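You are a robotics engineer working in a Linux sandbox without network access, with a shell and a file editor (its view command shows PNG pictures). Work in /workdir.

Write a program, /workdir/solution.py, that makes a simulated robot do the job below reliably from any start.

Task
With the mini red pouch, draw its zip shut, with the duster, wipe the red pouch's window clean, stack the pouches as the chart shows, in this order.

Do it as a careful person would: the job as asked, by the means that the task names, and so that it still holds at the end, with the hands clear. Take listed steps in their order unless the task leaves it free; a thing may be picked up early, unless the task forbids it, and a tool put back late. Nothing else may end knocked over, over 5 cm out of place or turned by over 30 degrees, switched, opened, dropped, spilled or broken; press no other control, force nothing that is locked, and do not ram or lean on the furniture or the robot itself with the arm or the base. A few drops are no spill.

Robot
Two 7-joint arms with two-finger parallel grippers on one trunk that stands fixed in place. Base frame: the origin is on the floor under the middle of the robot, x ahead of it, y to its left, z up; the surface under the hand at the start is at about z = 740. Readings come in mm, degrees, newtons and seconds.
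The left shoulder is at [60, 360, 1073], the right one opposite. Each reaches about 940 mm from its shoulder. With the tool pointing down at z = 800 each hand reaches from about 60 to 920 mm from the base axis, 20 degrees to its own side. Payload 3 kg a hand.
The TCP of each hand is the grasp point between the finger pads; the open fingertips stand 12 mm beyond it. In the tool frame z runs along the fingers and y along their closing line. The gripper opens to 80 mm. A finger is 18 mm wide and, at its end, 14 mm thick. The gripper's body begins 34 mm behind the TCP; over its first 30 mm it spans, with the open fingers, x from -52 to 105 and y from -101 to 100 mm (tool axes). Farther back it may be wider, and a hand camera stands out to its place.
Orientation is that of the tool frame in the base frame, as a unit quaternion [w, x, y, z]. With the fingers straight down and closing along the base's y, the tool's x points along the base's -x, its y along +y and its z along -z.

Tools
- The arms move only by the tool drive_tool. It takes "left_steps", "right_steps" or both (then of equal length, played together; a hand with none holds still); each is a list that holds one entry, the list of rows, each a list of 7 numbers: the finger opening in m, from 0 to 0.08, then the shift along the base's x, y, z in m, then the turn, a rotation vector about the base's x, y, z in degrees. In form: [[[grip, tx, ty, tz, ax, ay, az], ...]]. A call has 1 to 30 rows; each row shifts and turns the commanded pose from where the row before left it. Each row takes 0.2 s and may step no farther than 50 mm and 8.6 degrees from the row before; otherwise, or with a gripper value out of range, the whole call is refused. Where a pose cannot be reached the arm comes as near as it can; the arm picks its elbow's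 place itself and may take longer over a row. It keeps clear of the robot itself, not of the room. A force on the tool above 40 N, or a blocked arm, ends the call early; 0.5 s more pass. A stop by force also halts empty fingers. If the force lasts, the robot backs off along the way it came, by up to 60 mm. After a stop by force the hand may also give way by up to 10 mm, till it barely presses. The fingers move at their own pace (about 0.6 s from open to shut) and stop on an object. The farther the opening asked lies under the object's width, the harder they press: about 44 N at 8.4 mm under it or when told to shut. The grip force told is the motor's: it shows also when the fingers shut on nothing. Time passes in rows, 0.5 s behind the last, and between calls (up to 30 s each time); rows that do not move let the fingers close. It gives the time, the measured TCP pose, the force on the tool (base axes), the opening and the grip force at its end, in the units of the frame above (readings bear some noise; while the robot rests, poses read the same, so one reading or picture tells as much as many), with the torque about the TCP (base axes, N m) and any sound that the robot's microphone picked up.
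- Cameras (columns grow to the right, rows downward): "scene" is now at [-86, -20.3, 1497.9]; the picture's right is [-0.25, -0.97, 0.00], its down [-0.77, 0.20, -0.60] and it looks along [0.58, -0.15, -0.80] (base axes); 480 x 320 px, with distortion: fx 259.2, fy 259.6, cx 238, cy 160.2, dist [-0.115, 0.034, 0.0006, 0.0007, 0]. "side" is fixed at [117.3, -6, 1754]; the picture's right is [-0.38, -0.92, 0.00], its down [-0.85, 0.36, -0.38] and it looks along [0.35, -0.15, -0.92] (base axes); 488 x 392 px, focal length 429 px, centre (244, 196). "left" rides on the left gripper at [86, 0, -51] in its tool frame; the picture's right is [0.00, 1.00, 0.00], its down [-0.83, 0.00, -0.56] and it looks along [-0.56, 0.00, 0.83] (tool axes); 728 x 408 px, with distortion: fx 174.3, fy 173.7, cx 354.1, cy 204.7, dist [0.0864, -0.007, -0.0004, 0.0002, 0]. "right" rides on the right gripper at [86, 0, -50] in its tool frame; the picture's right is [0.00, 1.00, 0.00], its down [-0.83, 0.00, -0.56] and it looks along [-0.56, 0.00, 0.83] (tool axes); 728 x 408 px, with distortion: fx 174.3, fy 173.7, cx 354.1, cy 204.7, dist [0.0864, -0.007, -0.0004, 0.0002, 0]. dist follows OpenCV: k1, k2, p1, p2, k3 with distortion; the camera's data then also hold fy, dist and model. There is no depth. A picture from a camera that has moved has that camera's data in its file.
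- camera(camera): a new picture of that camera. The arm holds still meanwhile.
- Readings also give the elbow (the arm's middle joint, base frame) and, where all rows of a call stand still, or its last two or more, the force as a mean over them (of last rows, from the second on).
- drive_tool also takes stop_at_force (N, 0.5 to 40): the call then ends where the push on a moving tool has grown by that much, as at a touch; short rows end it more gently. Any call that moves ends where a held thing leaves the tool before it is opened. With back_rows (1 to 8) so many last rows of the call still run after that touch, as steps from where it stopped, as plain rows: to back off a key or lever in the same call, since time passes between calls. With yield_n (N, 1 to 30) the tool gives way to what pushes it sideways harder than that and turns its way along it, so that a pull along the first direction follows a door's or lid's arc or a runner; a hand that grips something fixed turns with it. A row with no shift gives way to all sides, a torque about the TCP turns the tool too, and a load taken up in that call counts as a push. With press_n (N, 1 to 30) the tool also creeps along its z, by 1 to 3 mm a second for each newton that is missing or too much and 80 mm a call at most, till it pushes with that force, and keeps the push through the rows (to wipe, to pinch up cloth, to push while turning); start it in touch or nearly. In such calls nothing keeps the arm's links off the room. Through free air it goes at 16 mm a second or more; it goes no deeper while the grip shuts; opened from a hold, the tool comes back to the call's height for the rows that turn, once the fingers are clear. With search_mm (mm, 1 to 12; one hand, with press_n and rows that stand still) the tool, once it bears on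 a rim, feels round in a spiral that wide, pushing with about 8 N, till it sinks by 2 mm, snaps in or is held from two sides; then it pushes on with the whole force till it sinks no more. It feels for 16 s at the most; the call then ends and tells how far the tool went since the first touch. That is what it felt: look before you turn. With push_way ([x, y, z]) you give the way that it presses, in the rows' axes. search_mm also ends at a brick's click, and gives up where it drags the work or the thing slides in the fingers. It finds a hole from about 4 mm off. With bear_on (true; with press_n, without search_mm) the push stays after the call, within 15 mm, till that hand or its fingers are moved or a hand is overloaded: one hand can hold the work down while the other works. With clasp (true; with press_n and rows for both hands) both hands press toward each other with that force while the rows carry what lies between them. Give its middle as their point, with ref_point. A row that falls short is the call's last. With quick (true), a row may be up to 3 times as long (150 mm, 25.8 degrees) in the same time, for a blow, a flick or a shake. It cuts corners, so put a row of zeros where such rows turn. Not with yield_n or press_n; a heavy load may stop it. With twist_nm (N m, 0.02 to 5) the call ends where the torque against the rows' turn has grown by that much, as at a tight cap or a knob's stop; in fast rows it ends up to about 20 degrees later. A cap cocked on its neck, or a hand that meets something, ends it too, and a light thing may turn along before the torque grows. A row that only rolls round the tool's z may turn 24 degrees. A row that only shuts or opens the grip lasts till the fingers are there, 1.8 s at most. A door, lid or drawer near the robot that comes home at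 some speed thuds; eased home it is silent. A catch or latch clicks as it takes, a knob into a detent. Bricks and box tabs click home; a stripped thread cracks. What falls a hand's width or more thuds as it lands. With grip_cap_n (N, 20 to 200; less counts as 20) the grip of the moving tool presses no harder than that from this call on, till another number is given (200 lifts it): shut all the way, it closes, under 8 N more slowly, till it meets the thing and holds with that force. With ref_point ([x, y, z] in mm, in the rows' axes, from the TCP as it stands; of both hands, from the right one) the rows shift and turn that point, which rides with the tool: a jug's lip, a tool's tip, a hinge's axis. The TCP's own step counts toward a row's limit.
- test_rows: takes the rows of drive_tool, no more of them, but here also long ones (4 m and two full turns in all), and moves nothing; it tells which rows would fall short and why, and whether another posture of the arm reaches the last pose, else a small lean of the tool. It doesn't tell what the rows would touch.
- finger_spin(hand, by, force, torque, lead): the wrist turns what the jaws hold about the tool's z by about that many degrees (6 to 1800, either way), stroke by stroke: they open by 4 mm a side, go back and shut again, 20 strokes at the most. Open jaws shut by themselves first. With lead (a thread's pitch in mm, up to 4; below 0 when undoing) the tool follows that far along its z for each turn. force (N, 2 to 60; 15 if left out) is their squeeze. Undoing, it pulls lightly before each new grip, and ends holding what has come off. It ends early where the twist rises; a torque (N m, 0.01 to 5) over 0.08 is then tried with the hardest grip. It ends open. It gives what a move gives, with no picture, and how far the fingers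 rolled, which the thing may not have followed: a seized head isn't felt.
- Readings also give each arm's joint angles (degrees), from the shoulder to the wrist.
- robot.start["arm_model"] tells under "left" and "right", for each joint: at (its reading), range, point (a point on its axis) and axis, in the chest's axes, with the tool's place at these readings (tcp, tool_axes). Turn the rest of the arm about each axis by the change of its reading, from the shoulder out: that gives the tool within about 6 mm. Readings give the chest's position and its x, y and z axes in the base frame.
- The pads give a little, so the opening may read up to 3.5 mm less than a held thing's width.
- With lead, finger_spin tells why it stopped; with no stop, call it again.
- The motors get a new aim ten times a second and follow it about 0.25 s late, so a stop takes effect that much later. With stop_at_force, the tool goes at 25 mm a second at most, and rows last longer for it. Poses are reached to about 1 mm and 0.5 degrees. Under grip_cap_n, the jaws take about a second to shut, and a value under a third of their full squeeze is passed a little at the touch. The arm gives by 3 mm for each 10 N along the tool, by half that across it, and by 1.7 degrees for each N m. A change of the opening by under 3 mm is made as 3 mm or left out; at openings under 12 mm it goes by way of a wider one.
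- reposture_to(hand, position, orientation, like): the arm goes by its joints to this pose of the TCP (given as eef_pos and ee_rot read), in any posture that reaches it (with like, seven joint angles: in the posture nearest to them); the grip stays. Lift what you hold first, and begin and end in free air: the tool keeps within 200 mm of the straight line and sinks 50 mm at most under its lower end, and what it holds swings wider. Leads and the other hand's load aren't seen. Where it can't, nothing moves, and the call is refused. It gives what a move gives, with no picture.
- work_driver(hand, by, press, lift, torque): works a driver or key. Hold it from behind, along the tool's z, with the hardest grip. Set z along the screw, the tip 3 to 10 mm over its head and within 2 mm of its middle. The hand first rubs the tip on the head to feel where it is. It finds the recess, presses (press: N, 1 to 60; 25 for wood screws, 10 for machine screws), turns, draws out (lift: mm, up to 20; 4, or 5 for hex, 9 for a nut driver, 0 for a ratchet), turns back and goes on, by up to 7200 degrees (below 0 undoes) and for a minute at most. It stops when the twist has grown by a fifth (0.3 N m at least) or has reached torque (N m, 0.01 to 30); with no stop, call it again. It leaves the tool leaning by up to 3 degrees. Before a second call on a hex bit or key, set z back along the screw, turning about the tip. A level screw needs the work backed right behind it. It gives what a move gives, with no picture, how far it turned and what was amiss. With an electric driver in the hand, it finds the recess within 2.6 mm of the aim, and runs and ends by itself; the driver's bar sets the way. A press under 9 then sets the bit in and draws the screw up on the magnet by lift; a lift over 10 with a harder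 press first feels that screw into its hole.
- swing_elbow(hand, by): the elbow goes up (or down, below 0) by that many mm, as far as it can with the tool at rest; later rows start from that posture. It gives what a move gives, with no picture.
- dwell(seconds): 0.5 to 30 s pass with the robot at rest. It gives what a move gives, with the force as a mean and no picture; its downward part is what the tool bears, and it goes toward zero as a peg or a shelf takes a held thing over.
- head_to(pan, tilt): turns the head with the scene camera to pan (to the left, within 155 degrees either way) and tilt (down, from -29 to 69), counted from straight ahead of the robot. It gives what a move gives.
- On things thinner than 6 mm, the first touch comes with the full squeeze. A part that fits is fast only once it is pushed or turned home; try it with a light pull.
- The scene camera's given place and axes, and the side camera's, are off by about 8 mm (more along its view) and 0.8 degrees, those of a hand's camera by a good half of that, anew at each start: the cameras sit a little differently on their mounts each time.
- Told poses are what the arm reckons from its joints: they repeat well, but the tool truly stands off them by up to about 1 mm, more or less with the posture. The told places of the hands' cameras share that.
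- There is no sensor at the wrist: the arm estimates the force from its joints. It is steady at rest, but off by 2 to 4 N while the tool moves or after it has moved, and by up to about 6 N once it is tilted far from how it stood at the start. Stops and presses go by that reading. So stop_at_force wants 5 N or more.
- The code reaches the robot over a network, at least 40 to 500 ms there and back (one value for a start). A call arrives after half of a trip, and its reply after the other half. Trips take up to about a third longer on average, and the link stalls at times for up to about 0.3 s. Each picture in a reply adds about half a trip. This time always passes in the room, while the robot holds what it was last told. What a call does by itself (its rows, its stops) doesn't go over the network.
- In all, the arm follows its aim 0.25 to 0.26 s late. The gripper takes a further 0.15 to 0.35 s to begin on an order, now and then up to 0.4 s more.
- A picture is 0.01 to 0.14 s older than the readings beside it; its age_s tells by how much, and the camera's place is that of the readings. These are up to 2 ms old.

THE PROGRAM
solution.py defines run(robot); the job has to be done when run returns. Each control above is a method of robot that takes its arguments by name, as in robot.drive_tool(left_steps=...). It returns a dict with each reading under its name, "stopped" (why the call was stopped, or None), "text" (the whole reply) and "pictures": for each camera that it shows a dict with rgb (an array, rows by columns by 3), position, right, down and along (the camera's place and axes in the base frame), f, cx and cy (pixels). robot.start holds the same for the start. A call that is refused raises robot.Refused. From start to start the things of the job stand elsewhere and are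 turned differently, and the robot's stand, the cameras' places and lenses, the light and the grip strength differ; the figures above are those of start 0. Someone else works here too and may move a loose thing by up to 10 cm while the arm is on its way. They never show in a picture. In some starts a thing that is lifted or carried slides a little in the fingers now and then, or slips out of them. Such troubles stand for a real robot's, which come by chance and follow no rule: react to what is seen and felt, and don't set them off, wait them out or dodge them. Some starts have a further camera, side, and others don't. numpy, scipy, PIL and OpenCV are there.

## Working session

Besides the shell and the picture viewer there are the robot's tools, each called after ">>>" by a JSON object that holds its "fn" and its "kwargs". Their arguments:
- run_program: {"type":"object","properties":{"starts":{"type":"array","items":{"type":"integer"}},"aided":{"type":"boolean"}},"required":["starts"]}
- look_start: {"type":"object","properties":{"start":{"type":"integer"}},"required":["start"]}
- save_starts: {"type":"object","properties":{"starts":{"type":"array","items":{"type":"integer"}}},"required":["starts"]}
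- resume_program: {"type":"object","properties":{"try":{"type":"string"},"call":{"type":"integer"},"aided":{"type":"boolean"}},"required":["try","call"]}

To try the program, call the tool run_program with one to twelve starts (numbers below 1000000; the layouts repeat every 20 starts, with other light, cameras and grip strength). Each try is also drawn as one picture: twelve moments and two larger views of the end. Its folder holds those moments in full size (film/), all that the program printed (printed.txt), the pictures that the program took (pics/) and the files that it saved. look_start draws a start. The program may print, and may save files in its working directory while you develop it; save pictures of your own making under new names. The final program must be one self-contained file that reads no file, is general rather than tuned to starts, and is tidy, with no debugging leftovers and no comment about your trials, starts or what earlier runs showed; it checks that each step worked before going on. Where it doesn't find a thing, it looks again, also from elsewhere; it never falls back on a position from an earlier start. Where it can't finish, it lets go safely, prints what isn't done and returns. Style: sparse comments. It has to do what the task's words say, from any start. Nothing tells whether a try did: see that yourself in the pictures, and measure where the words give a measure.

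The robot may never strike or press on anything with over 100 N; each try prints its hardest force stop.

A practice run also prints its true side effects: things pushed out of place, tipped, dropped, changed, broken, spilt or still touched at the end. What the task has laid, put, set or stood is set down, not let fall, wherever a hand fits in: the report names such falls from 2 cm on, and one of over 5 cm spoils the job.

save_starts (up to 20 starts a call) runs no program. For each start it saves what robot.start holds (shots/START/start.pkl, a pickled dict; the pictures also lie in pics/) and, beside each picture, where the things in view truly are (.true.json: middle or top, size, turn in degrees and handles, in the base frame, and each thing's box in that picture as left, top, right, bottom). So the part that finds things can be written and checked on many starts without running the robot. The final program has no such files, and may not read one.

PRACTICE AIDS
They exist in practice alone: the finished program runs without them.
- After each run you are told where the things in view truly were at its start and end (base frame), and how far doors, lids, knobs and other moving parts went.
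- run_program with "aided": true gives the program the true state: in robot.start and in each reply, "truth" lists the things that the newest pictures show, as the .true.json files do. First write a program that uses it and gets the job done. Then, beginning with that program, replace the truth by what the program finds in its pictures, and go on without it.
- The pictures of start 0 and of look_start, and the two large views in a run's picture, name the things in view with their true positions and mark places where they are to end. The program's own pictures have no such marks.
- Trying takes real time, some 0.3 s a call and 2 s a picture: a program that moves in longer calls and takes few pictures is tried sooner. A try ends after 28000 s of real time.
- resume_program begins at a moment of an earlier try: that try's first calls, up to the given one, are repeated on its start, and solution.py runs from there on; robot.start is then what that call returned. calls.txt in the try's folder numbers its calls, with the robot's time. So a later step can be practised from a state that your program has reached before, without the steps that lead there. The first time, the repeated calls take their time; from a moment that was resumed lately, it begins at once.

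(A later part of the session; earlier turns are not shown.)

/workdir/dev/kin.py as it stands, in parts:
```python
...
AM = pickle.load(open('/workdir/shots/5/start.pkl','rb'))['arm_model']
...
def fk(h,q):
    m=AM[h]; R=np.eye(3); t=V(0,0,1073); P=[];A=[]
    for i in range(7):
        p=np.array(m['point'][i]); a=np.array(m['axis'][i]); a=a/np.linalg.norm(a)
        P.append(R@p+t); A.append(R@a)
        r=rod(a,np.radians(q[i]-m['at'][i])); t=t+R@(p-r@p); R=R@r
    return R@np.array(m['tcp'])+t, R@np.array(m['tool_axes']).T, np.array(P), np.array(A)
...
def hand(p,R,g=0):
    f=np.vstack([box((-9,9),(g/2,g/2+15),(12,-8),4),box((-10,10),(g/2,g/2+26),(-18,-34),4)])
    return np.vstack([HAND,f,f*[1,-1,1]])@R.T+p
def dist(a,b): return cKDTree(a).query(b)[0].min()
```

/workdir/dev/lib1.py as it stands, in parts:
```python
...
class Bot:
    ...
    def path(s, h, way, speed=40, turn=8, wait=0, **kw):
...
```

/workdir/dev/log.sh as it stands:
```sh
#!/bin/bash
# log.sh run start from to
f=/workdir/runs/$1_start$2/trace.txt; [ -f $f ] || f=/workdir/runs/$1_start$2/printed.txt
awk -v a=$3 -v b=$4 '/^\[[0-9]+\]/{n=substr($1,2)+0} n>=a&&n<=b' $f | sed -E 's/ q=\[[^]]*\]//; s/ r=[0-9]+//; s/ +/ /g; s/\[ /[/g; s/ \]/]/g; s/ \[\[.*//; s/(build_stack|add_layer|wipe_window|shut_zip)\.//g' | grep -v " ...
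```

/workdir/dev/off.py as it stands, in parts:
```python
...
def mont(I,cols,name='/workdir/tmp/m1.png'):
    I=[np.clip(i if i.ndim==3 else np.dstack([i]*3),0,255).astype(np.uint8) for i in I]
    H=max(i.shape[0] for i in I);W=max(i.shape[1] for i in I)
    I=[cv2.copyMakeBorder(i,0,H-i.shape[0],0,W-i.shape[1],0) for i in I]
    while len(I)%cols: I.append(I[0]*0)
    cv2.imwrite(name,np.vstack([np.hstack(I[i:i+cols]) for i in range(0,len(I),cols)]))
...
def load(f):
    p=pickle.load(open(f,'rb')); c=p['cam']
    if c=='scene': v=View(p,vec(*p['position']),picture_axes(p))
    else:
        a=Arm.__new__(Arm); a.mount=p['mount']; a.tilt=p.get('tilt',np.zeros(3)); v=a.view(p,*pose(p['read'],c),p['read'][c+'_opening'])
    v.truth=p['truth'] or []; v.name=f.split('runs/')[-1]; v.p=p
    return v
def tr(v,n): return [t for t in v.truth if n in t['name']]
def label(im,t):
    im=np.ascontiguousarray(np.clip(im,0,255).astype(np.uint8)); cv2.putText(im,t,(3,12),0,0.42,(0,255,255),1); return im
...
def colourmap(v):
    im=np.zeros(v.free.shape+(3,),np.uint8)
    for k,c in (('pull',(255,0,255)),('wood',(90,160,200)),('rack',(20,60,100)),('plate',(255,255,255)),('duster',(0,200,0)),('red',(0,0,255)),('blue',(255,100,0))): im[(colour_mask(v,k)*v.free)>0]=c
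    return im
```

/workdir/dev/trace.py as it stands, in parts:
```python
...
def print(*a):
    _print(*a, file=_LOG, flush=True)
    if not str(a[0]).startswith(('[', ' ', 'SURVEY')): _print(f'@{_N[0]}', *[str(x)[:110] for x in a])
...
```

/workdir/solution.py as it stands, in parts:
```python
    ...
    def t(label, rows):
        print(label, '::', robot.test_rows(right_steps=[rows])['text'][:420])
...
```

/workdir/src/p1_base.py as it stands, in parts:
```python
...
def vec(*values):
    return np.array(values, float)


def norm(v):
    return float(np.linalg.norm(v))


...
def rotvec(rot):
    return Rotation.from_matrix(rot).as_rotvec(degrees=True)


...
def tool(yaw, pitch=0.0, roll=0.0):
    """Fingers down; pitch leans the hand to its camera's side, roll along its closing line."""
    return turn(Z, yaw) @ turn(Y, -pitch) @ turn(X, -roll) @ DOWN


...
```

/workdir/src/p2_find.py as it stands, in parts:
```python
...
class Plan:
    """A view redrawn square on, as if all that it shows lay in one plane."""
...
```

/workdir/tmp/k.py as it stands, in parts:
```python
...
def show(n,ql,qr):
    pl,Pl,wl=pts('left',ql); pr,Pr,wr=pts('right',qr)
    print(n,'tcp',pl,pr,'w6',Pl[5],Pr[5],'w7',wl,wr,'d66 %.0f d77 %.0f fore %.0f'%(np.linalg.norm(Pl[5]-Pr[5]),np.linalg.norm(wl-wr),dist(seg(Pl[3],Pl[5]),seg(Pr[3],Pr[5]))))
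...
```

View /workdir/tmp/m1.png

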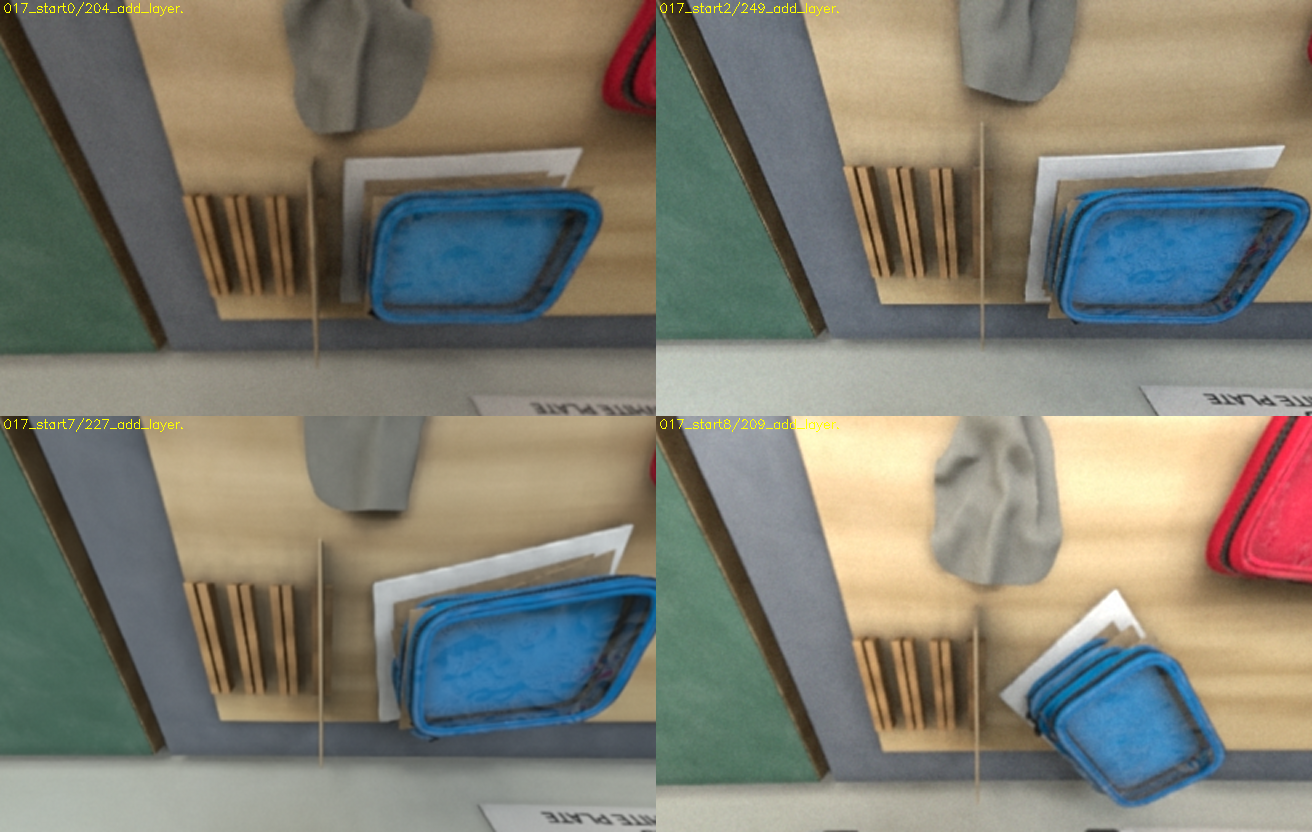

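```bash
cd /workdir && dev/log.sh 017 3 186 226 130 | grep -vE "T white|let_go|locate|take_pouch|T mini red" | sed -E 's/t=[0-9.]+ //; s/ g=[0-9.]+//' | cut -c1-110; echo; dev/log.sh 017 12 190 240 130 | grep -vE "T mini|locate|T duster" | sed -E 's/t=[0-9.]+ //; s/ g=[0-9.]+//' | cut -c1-120
```

```text
 >> find rack [577.2 -551.6 859.3] yaw 0.2 q=0.90 (guess [574.8 -510.5 859.3] -90)
[187] take_card r [577.3 -551.9 889.6] a=[0 0 0] e=0.8 F=[-0.5 -0.6 -0.7] o=17.1
[188] take_card r [577.4 -551.3 835.9] a=[0 0 0] e=0.8 F=[-0.9 -0.7 0.] o=17.1
[189] take_card r [577.6 -551.8 836.1] a=[0 0 0] e=0.5 F=[-2. -2.5 0.3] o=1.6
[190] take_card r [576.9 -551.6 980.8] a=[0 0 0] e=0.6 F=[-1.4 -0.8 -2.6] o=1.6
 T packing card [575, -552, 949] 0.0 90 
[191] lay_card.swing r [604.6 -322. 980.9] a=[15 0 22] e=0.5 F=[-0.8 -1.2 -1.3] o=1.6
 T packing card [606, -334, 951] 15.0 68 
 >> find blue [599.2 -310.7 810.3] yaw -76.8 q=0.67 (guess [599.9 -310.3 810.3] -77)
[193] lay_card r [604.6 -321.7 893.4] a=[15 0 22] e=0.5 F=[0.9 -0.1 0.1] o=1.6
 T packing card [601, -302, 784] 18.0 0 
 T packing card [606, -334, 864] 15.0 68 
 T mini blue pouch [597, -315, 799] 813.0
[194] lay_card r [604.4 -321.7 892.9] a=[15 0 22] e=0.5 F=[0.1 -0.8 -0.8] o=80.0
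 T packing card [602, -301, 785] 18.0 2 
 T packing card [604, -312, 855] 14.0 45 
 T mini blue pouch [599, -312, 802] 819.0
[195] lay_card r [593.4 -281.5 821.8] a=[15 0 13] e=0.8 F=[-0.1 0.2 -0.2] o=80.0
 T packing card [602, -301, 785] 18.0 3 
 T packing card [597, -288, 818] 12.0 2 
 T mini blue pouch [599, -315, 801] 817.0
 T packing card [596, -282, 810] 11.0 6 
 >> find card [598.5 -283.9 812.3] yaw -78.7 q=0.69 (guess [602. -312.7 812.3] -75)
LAYER card [-28.8 4.1 0.] -3.8
 >> find blue [428.6 80.8 773.8] yaw -0.2 q=0.87 (guess [424.8 85. 773.8] 0)
 T mini blue pouch [430, 78, 759] 772.0
 T mini blue pouch [424, 78, 760] 774.0
 T mini blue pouch [417, 78, 866] 920.0
[204] lay_pouch r [593.1 -266.5 952.5] a=[14 0 0] e=0.8 F=[-0.5 -0.8 0.] o=3.1
 T mini blue pouch [594, -279, 900] 953.0
[206] lay_pouch r [590.4 -254.9 839.2] a=[14 0 0] e=1.1 F=[-0.7 0.9 0.2] o=3.1
 T packing card [602, -318, 783] 26.0 0 
 T packing card [601, -322, 758] 20.0 0 
 T packing card [594, -314, 807] 26.0 1 
 T mini blue pouch [595, -293, 823] 840.0
 T mini blue pouch [605, -345, 796] 810.0
 T mini blue pouch [605, -338, 771] 784.0
[207] lay_pouch r [590. -254.9 838.1] a=[14 0 0] e=0.8 F=[-0.3 0.8 -0.3] o=28.2
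 T mini blue pouch [596, -298, 820] 833.0
[208] lay_pouch r [589.6 -254.6 891.4] a=[14 0 0] e=0.6 F=[0.6 -0.2 -1.8] o=79.7
 T packing card [601, -316, 783] 26.0 0 
 T packing card [593, -314, 809] 26.0 3 
 T mini blue pouch [596, -298, 823] 837.0
 >> find blue [598.1 -297.5 836.8] yaw -78.0 q=0.67 (guess [601.2 -299.5 836.8] -76)
LAYER blue [-2.7 -2.5 0.] -2.0
 >> find rack [556.2 -444.7 859.3] yaw 0.0 q=0.62 (guess [574.8 -510.5 859.3] -90)
[213] take_card r [556.5 -444.7 888.8] a=[0 0 0] e=0.5 F=[-0.5 -0.5 -0.8] o=16.7
[214] take_card r [556.5 -444.5 836.4] a=[0 0 0] e=0.5 F=[-1.1 0.8 -0.2] o=16.7
[215] take_card r [556.5 -444.5 836.5] a=[0 0 0] e=0.5 F=[-1.1 0.6 -0.4] o=1.6
[216] take_card r [556.3 -445.4 980.8] a=[0 0 0] e=0.8 F=[0.4 -0.3 -1.8] o=1.6
 T packing card [575, -445, 948] 0.0 90 
[217] lay_card.swing r [604. -316.4 981.5] a=[14 0 22] e=0.6 F=[-1.2 -0.4 -0.6] o=1.6
 T packing card [625, -323, 951] 14.0 68 
 >> find blue [596.6 -298.3 836.8] yaw -77.5 q=0.74 (guess [598.1 -297.5 836.8] -78)
[219] lay_card r [602.9 -315.9 918.9] a=[14 0 22] e=0.9 F=[0.2 0.5 -0.6] o=1.6
 T packing card [624, -323, 889] 14.0 68 
[220] lay_card r [602.9 -315.9 919.1] a=[14 0 22] e=0.8 F=[0.1 0.3 -0.4] o=79.7
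 T packing card [624, -340, 833] 9.0 4 
 T packing card [593, -314, 809] 25.0 3 
[221] lay_card r [592.6 -273.7 847.8] a=[14 0 13] e=0.7 F=[-0.9 -0.4 -1.2] o=79.7
 T packing card [626, -353, 833] 8.0 5 
 T packing card [595, -322, 809] 26.0 4 
 T mini blue pouch [598, -310, 823] 838.0
 T mini blue pouch [605, -352, 795] 807.0
 >> find card [628.1 -353.5 838.8] yaw -79.9 q=0.65 (guess [601.1 -306.4 838.8] -76)
 >> find card [628.1 -352.6 838.8] yaw -80.4 q=0.64 (guess [628.1 -353.5 838.8] -80)
LAYER card [51.5 14.7 0.] -4.8

[190] let_go.rise r [481.2 -374.6 810.4] a=[0 0 0] e=0.6 F=[-0.2 -1.1 0.2] o=27.7
[191] let_go r [481.8 -414.6 900.5] a=[0 0 0] e=0.6 F=[0.2 -0.9 -0.6] o=27.7
[192] let_go.park.swing r [420.1 -580.2 1019.3] a=[0 0 0] e=0.7 F=[-1.3 -1.4 0.6] o=27.7
 >> find plate [681.5 -267.7 756.8] yaw 2.0 q=0.77 (guess [669.6 -261.5 756.8] 3)
 >> find rack [625.9 -466.1 858.8] yaw -0.5 q=1.05 (guess [618.9 -455.2 858.8] -90)
[198] take_card r [626. -465.5 888.] a=[0 0 0] e=1.0 F=[0.1 -1.8 0.5] o=16.3
[199] take_card r [626.1 -465.8 835.5] a=[0 0 0] e=0.5 F=[-0.6 -0.5 -0.2] o=16.3
[200] take_card r [626. -465.8 835.6] a=[0 0 0] e=0.4 F=[-0.6 -0.7 0.] o=1.5
[201] take_card r [625.5 -466.2 980.5] a=[0 0 0] e=0.5 F=[0.3 0.5 0.2] o=1.5
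 T packing card [625, -467, 949] 0.0 90 
[202] lay_card.swing r [630.2 -366. 980.4] a=[46 0 0] e=0.9 F=[-0.4 -0.4 -0.3] o=1.5
 T packing card [630, -367, 949] 45.0 90 
[203] lay_card.swing r [674.3 -269.3 980.2] a=[92 0 0] e=2.2 F=[0.1 -0.7 0.4] o=0.0 STOP stopped (right hand): the 
 T packing card [739, -254, 758] 91.0 178 
add_layer: stopped (right hand): the held thing left the tool; the commanded pose is now the measured one
[204] let_go r [674.2 -269.5 980.3] a=[91 0 0] e=0.3 F=[0. -0.8 0.5] o=28.1
 T packing card [739, -254, 758] 91.0 180 
[205] let_go.rise r [674.4 -269.5 1025.6] a=[91 0 0] e=0.5 F=[-0.7 -1.5 -1.] o=28.1
[206] let_go r [674.3 -309.5 1115.3] a=[91 0 0] e=0.3 F=[0. -0.2 0.2] o=28.1
[207] let_go.park.swing r [420.1 -579.8 1019.9] a=[0 0 0] e=0.3 F=[-0.9 -2.3 0.9] o=28.1
 >> find rack [625.4 -430. 858.8] yaw -0.2 q=0.94 (guess [618.9 -455.2 858.8] -90)
[211] take_card r [626. -429.8 888.3] a=[0 0 0] e=0.8 F=[-0.4 -1.5 0.] o=16.3
[212] take_card r [625.6 -429.9 835.] a=[0 0 0] e=0.8 F=[-0.9 0. -0.5] o=16.3
[213] take_card r [625.6 -429.5 835.] a=[0 0 0] e=1.0 F=[-0.9 -0.4 -0.5] o=1.5
[214] take_card r [625.5 -429.5 980.5] a=[0 0 0] e=0.6 F=[-1.3 -2.1 0.] o=1.5
 T packing card [625, -430, 949] 0.0 90 
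[215] lay_card.swing r [675.5 -267.8 980.6] a=[92 0 0] e=0.9 F=[-1.4 -1.4 -0.1] o=1.5
 T packing card [675, -269, 950] 92.0 90 
 >> find plate [683. -264.2 756.8] yaw 1.8 q=0.59 (guess [681.5 -267.7 756.8] 2)
[217] lay_card r [675.3 -268.1 878.8] a=[92 0 0] e=0.9 F=[0.5 -2.1 1.] o=1.5
 T packing card [675, -269, 848] 92.0 90 
[218] lay_card r [675.4 -267.9 843.3] a=[92 0 0] e=11.6 F=[-0.3 -2. 1.] o=1.5
 T packing card [675, -269, 812] 92.0 90 
[219] lay_card r [675.9 -268. 842.9] a=[92 0 0] e=11.2 F=[-1.1 -1.8 1.5] o=1.5 STOP stopped in row 5 (right hand): 
[220] lay_card r [676.4 -268.3 839.] a=[92 0 22] e=1.1 F=[-0.3 -1.8 1.1] o=1.5
 T packing card [688, -268, 810] 92.0 68 
[221] lay_card r [676. -267.9 838.5] a=[92 0 22] e=1.3 F=[-0.4 -0.1 0.] o=79.4
 T packing card [668, -269, 799] 92.0 45 
[222] lay_card r [634.6 -269. 781.9] a=[92 0 14] e=1.2 F=[1.1 0.6 0.4] o=79.4
 T packing card [648, -270, 769] 92.0 10 
 T packing card [655, -270, 759] 92.0 1 
 >> find card [740. -253.9 758.8] yaw 0.0 q=0.54 (guess [681.5 -267.7 758.8] 2)
 >> find card [743.1 -254.7 758.8] yaw 0.8 q=0.49 (guess [681.5 -267.7 758.8] 2)
 >> find card [740. -252.8 758.8] yaw 1.0 q=0.51 (guess [681.5 -189.7 758.8] 2)
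 >> find card [743. -254.3 758.8] yaw -0.2 q=0.51 (guess [681.5 -345.7 758.8] 2)
 >> find card [655.9 -269.9 758.8] yaw 1.5 q=0.59 (guess [615.5 -267.7 758.8] 2)
 >> find card [741.1 -254.2 758.8] yaw 1.0 q=0.54 (guess [655.9 -269.9 758.8] 2)
add_layer: the card thing was not found
[238] let_go.rise r [704.3 -269.2 964.2] a=[0 0 0] e=0.6 F=[-0.6 -1.6 0.2] o=79.4
[239] let_go r [704.7 -307.9 1053.4] a=[0 0 0] e=1.6 F=[-0.4 -1.8 0.] o=79.4
[240] let_go.park.swing r [420. -579.3 1019.3] a=[0 0 0] e=1.0 F=[-1.3 -0.3 0.4] o=79.4
```

```bash
cd /workdir && cat > tmp/k2.py <<'E'
import sys; sys.path.insert(0,'/workdir/dev')
import kin
from scipy.optimize import least_squares
exec(open('/workdir/src/p1_base.py').read())
def ik(h,pos,ang,q3=20):
    R=tool(*ang); sg=1 if h=='left' else -1
    def f(x):
        p,r,_,_=kin.fk(h,np.insert(x,2,q3)); return np.r_[p-pos,3*rotvec(r@R.T)]
    x0=[20,30,133,43,6,-90] if h=='left' else [20,25,135,70,19,-130]
    return np.insert(least_squares(f,x0).x,2,q3)
for rx,ry in ((370,-140),(380,-40),(425,-40),(425,20),(475,-40),(475,20),(525,20),(575,20)):
    out=[]
    for skew,ll,lr,rr in ((0,20,0,0),(18,20,0,0),(25,20,0,0),(25,22,0,5),(20,20,0,8),(0,20,0,15),(10,20,0,15)):
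        a=(90+skew,28,0); p=vec(rx-30,ry,785)
        w=vec(rx-30,ry-58,785)-tool(*a)[:,2]*320; lean=np.clip((370-norm((w-vec(60,-360,0))[:2]))/5.5,0,15)
        a=(90+skew,28,-max(lean,rr)); al=(-90+skew,ll,lr); pl=vec(rx,ry+60,768)
        qr=ik('right',p,a); ql=ik('left',pl,al)
        d=norm(kin.fk('right',qr)[2][5]-kin.fk('left',ql)[2][5])
        hd=min(kin.dist(kin.hand(p+X*dx,tool(*a)),kin.hand(pl,tool(*al),44)) for dx in (0,60))
        out.append(f'{d:.0f}/{hd:.0f}/z{kin.hand(p,tool(*a))[:,2].min()-749:.0f}/{qr[6]:.0f}')
    print(rx,ry,*out)
print(kin.AM['right']['range'])
E
python tmp/k2.py
```

```text
370 -140 200/9/z11/-129 208/3/z14/-138 192/2/z15/-143 129/3/z15/-143 206/2/z14/-138 200/9/z11/-129 204/2/z11/-128
380 -40 149/10/z13/-124 114/3/z16/-137 105/3/z17/-141 130/3/z15/-131 119/2/z14/-127 159/9/z11/-119 148/2/z11/-118
425 -40 154/13/z16/-132 140/4/z17/-135 132/3/z17/-135 128/3/z15/-126 153/2/z14/-122 182/9/z11/-113 176/2/z11/-113
425 20 137/14/z17/-130 130/4/z17/-127 123/3/z17/-127 130/3/z15/-119 140/2/z14/-115 171/9/z11/-107 162/2/z11/-107
475 -40 173/14/z17/-129 179/4/z17/-128 182/3/z17/-129 168/3/z15/-121 195/2/z14/-117 207/9/z11/-108 206/2/z11/-109
475 20 164/14/z17/-120 159/4/z17/-120 153/3/z17/-121 152/3/z15/-115 170/2/z14/-110 195/9/z11/-101 189/2/z11/-103
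525 20 192/14/z17/-110 193/4/z17/-114 194/3/z17/-116 185/3/z15/-111 204/2/z14/-107 217/9/z11/-96 215/2/z11/-99
575 20 215/14/z17/-101 222/4/z17/-108 230/3/z17/-111 220/3/z15/-107 233/2/z14/-103 235/9/z11/-92 236/2/z11/-96
[[-164.0, 164.0], [-99.0, 99.0], [-164.0, 164.0], [6.0, 174.0], [-164.0, 164.0], [-33.0, 179.0], [-209.0, 119.0]]
```

```bash
cd /workdir && cat > tmp/k2.py <<'E'
import sys; sys.path.insert(0,'/workdir/dev')
import kin
exec(open('/workdir/src/p1_base.py').read())
np.set_printoptions(suppress=True,precision=0,linewidth=200)
def ik(h,pos,ang,out):
    R=tool(*ang); sg=1 if h=='left' else -1
    x,y,_=pos-R[:,2]*320-vec(60,360*sg,0); b=np.degrees(np.arctan2(y,x))
    like=vec(-sg*b+out,20,-out,125,0,35,sg*(ang[0]-b))
    def f(q):
        p,r,_,_=kin.fk(h,q); return np.r_[p-pos,3*rotvec(r@R.T),0.02*(q-like)]
    return least_squares(f,like,bounds=np.array(kin.AM[h]['range']).T).x
for rx,ry in ((370,-140),(380,-40),(425,20),(475,-40),(475,20),(575,20)):
  for o in (0,-40,40):
        a=(90,28,0); p=vec(rx-30,ry,785)
        w=vec(rx-30,ry-58,785)-tool(*a)[:,2]*320; lean=np.clip((370-norm((w-vec(60,-360,0))[:2]))/5.5,0,15)
        a=(90,28,-lean); al=(-90,20,0); pl=vec(rx,ry+60,768)
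        qr=ik('right',p,a,o); ql=ik('left',pl,al,o)
        Pr,Pl=kin.fk('right',qr)[2],kin.fk('left',ql)[2]
        print(rx,ry,o,f'{norm(Pr[5]-Pl[5]):.0f}',qr,Pr[3],Pr[5],ql,Pl[3],Pl[5])
E
python tmp/k2.py | sed -E 's/\. +/ /g; s/\.\]/]/g; s/\[ +/[/g'
```

```text
Traceback (most recent call last):
  File "/workdir/tmp/k2.py", line 17, in <module>
    qr=ik('right',p,a,o); ql=ik('left',pl,al,o)
  File "/workdir/tmp/k2.py", line 11, in ik
    return least_squares(f,like,bounds=np.array(kin.AM[h]['range']).T).x
           ^^^^^^^^^^^^^
NameError: name 'least_squares' is not defined
```

```bash
cd /workdir && sed -i 's/^import kin/import kin\nfrom scipy.optimize import least_squares/' tmp/k2.py; python tmp/k2.py | sed -E 's/\. +/ /g; s/\.\]/]/g; s/\[ +/[/g'
```

```text
370 -140 0 251 [10 14 21 155 68 29 -128] [205 -303 1360] [327 -194 1003] [26 35 25 136 1 -3 -46] [262 224 1290] [307 48 942]
370 -140 -40 308 [-44 35 60 161 2 10 -82] [263 -458 1309] [309 -255 976] [25 35 25 136 -2 -3 -43] [264 225 1290] [310 51 941]
370 -140 40 169 [53 15 -21 154 76 38 -132] [176 -253 1359] [331 -189 1004] [73 32 -13 127 81 16 -105] [148 139 1297] [285 -31 970]
380 -40 0 246 [22 20 23 145 77 20 -124] [216 -262 1342] [317 -99 1000] [7 31 32 148 -5 -7 -52] [278 291 1306] [310 141 944]
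380 -40 -40 311 [-22 38 54 153 -2 1 -67] [301 -386 1292] [309 -173 961] [7 31 33 148 -0 -7 -56] [277 290 1306] [307 137 946]
380 -40 40 143 [67 20 -21 144 87 34 -127] [159 -204 1342] [319 -95 1001] [76 28 -24 138 93 22 -123] [143 160 1317] [306 46 979]
425 20 0 217 [39 26 13 133 92 12 -130] [214 -213 1321] [328 -27 995] [-7 32 36 148 -1 -3 -66] [288 340 1306] [345 184 950]
425 20 -40 305 [-1 37 41 144 -2 -9 -57] [301 -311 1288] [321 -119 945] [-7 32 36 148 -1 -3 -66] [288 340 1306] [345 185 950]
425 20 40 133 [78 28 -27 134 99 28 -128] [143 -158 1316] [325 -30 993] [62 26 -20 139 86 23 -128] [184 190 1323] [356 99 981]
475 -40 0 290 [-15 38 45 144 -2 -3 -67] [308 -367 1285] [364 -167 952] [5 35 30 134 8 4 -69] [296 297 1289] [393 121 952]
475 -40 -40 300 [-15 38 45 144 -1 -3 -68] [308 -367 1286] [363 -166 952] [2 36 31 135 -3 4 -60] [303 308 1285] [399 132 948]
475 -40 40 146 [62 27 -22 134 91 29 -132] [186 -189 1321] [379 -86 995] [50 31 -8 128 70 20 -113] [219 188 1301] [394 59 974]
475 20 0 287 [-3 39 41 137 -1 -3 -62] [312 -321 1277] [367 -114 948] [-6 34 34 140 7 3 -75] [295 337 1298] [390 173 955]
475 20 -40 298 [-4 40 41 137 -1 -3 -61] [312 -321 1277] [368 -115 948] [-8 34 35 140 -2 3 -68] [299 346 1295] [394 182 951]
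475 20 40 143 [65 30 -20 128 90 27 -124] [180 -166 1307] [372 -33 991] [49 29 -13 133 75 22 -123] [218 204 1312] [401 106 979]
575 20 0 255 [1 43 35 121 13 9 -77] [324 -309 1258] [459 -94 959] [2 38 24 122 15 15 -84] [314 317 1274] [488 160 959]
575 20 -40 289 [-4 45 38 121 -1 9 -67] [333 -328 1249] [464 -108 951] [-7 41 32 123 -4 15 -70] [325 351 1263] [493 179 952]
575 20 40 172 [44 36 -6 115 69 27 -114] [250 -192 1279] [464 -46 984] [33 36 -4 119 53 25 -109] [274 229 1282] [492 123 973]
```

```bash
cd /workdir && cat > tmp/z2.py <<'E'
exec(open('/workdir/dev/off.py').read())
I=[]
for s,n in ((0,135),(8,130),(2,195),(8,221),(3,198),(12,225),(6,228),(7,185)):
    f=glob.glob(f'runs/017_start{s}/{n}*.pkl') or glob.glob(f'runs/017_start{s}/{n+1}*.pkl')
    v=load(f[0]); I.append(label(v.rgb[30:260,190:520,::-1],v.name[:25])); I.append(colourmap(v)[30:260,190:520])
    r,g,b=np.moveaxis(v.log,2,0); tan=(r-b>0.24)&(r-g<0.36)&(g-b>0.1); wood=tan&(g>=np.percentile(g[tan],95)-0.3)
    c=max(tr(v,'card'),key=lambda t:t['centre'][2]-1000*(t.get('tilt',90)==90))
    L=Plan(v,vec(*c['centre']),(45,45),3.0).show(v.log).reshape(-1,3); W=np.median(v.log[wood],axis=0)
    print(s,n,'light',np.percentile(L[:,1]-W[1],[5,50,95]),'warm',np.percentile(L[:,0]-L[:,2]-W[0]+W[2],[5,50,95]),'r-b',np.median(L[:,0]-L[:,2]).round(2),'r-g',np.median(L[:,0]-L[:,1]).round(2),(W[0]-W[1]).round(2))
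mont(I,4)
E
python tmp/z2.py
```

```text
0 135 light [-0.01  0.04  0.09] warm [-0.02 -0.01  0.01] r-b 0.44 r-g 0.16 0.17
8 130 light [-0.09 -0.03  0.04] warm [-0.02 -0.01  0.01] r-b 0.37 r-g 0.13 0.13
2 195 light [-0.02  0.    0.03] warm [-0.02 -0.    0.01] r-b 0.34 r-g 0.12 0.12
8 221 light [-0.08 -0.02  0.06] warm [-0.05 -0.04 -0.03] r-b 0.37 r-g 0.13 0.14
3 198 light [-0.02  0.01  0.03] warm [-0.04 -0.03 -0.01] r-b 0.27 r-g 0.1 0.1
12 225 light [-0.01  0.04  0.09] warm [-0.01  0.01  0.03] r-b 0.48 r-g 0.19 0.2
6 228 light [0.   0.03 0.06] warm [-0.04 -0.03 -0.02] r-b 0.45 r-g 0.17 0.17
7 185 light [-0.01  0.02  0.05] warm [-0.02 -0.01 -0.  ] r-b 0.34 r-g 0.11 0.11
```

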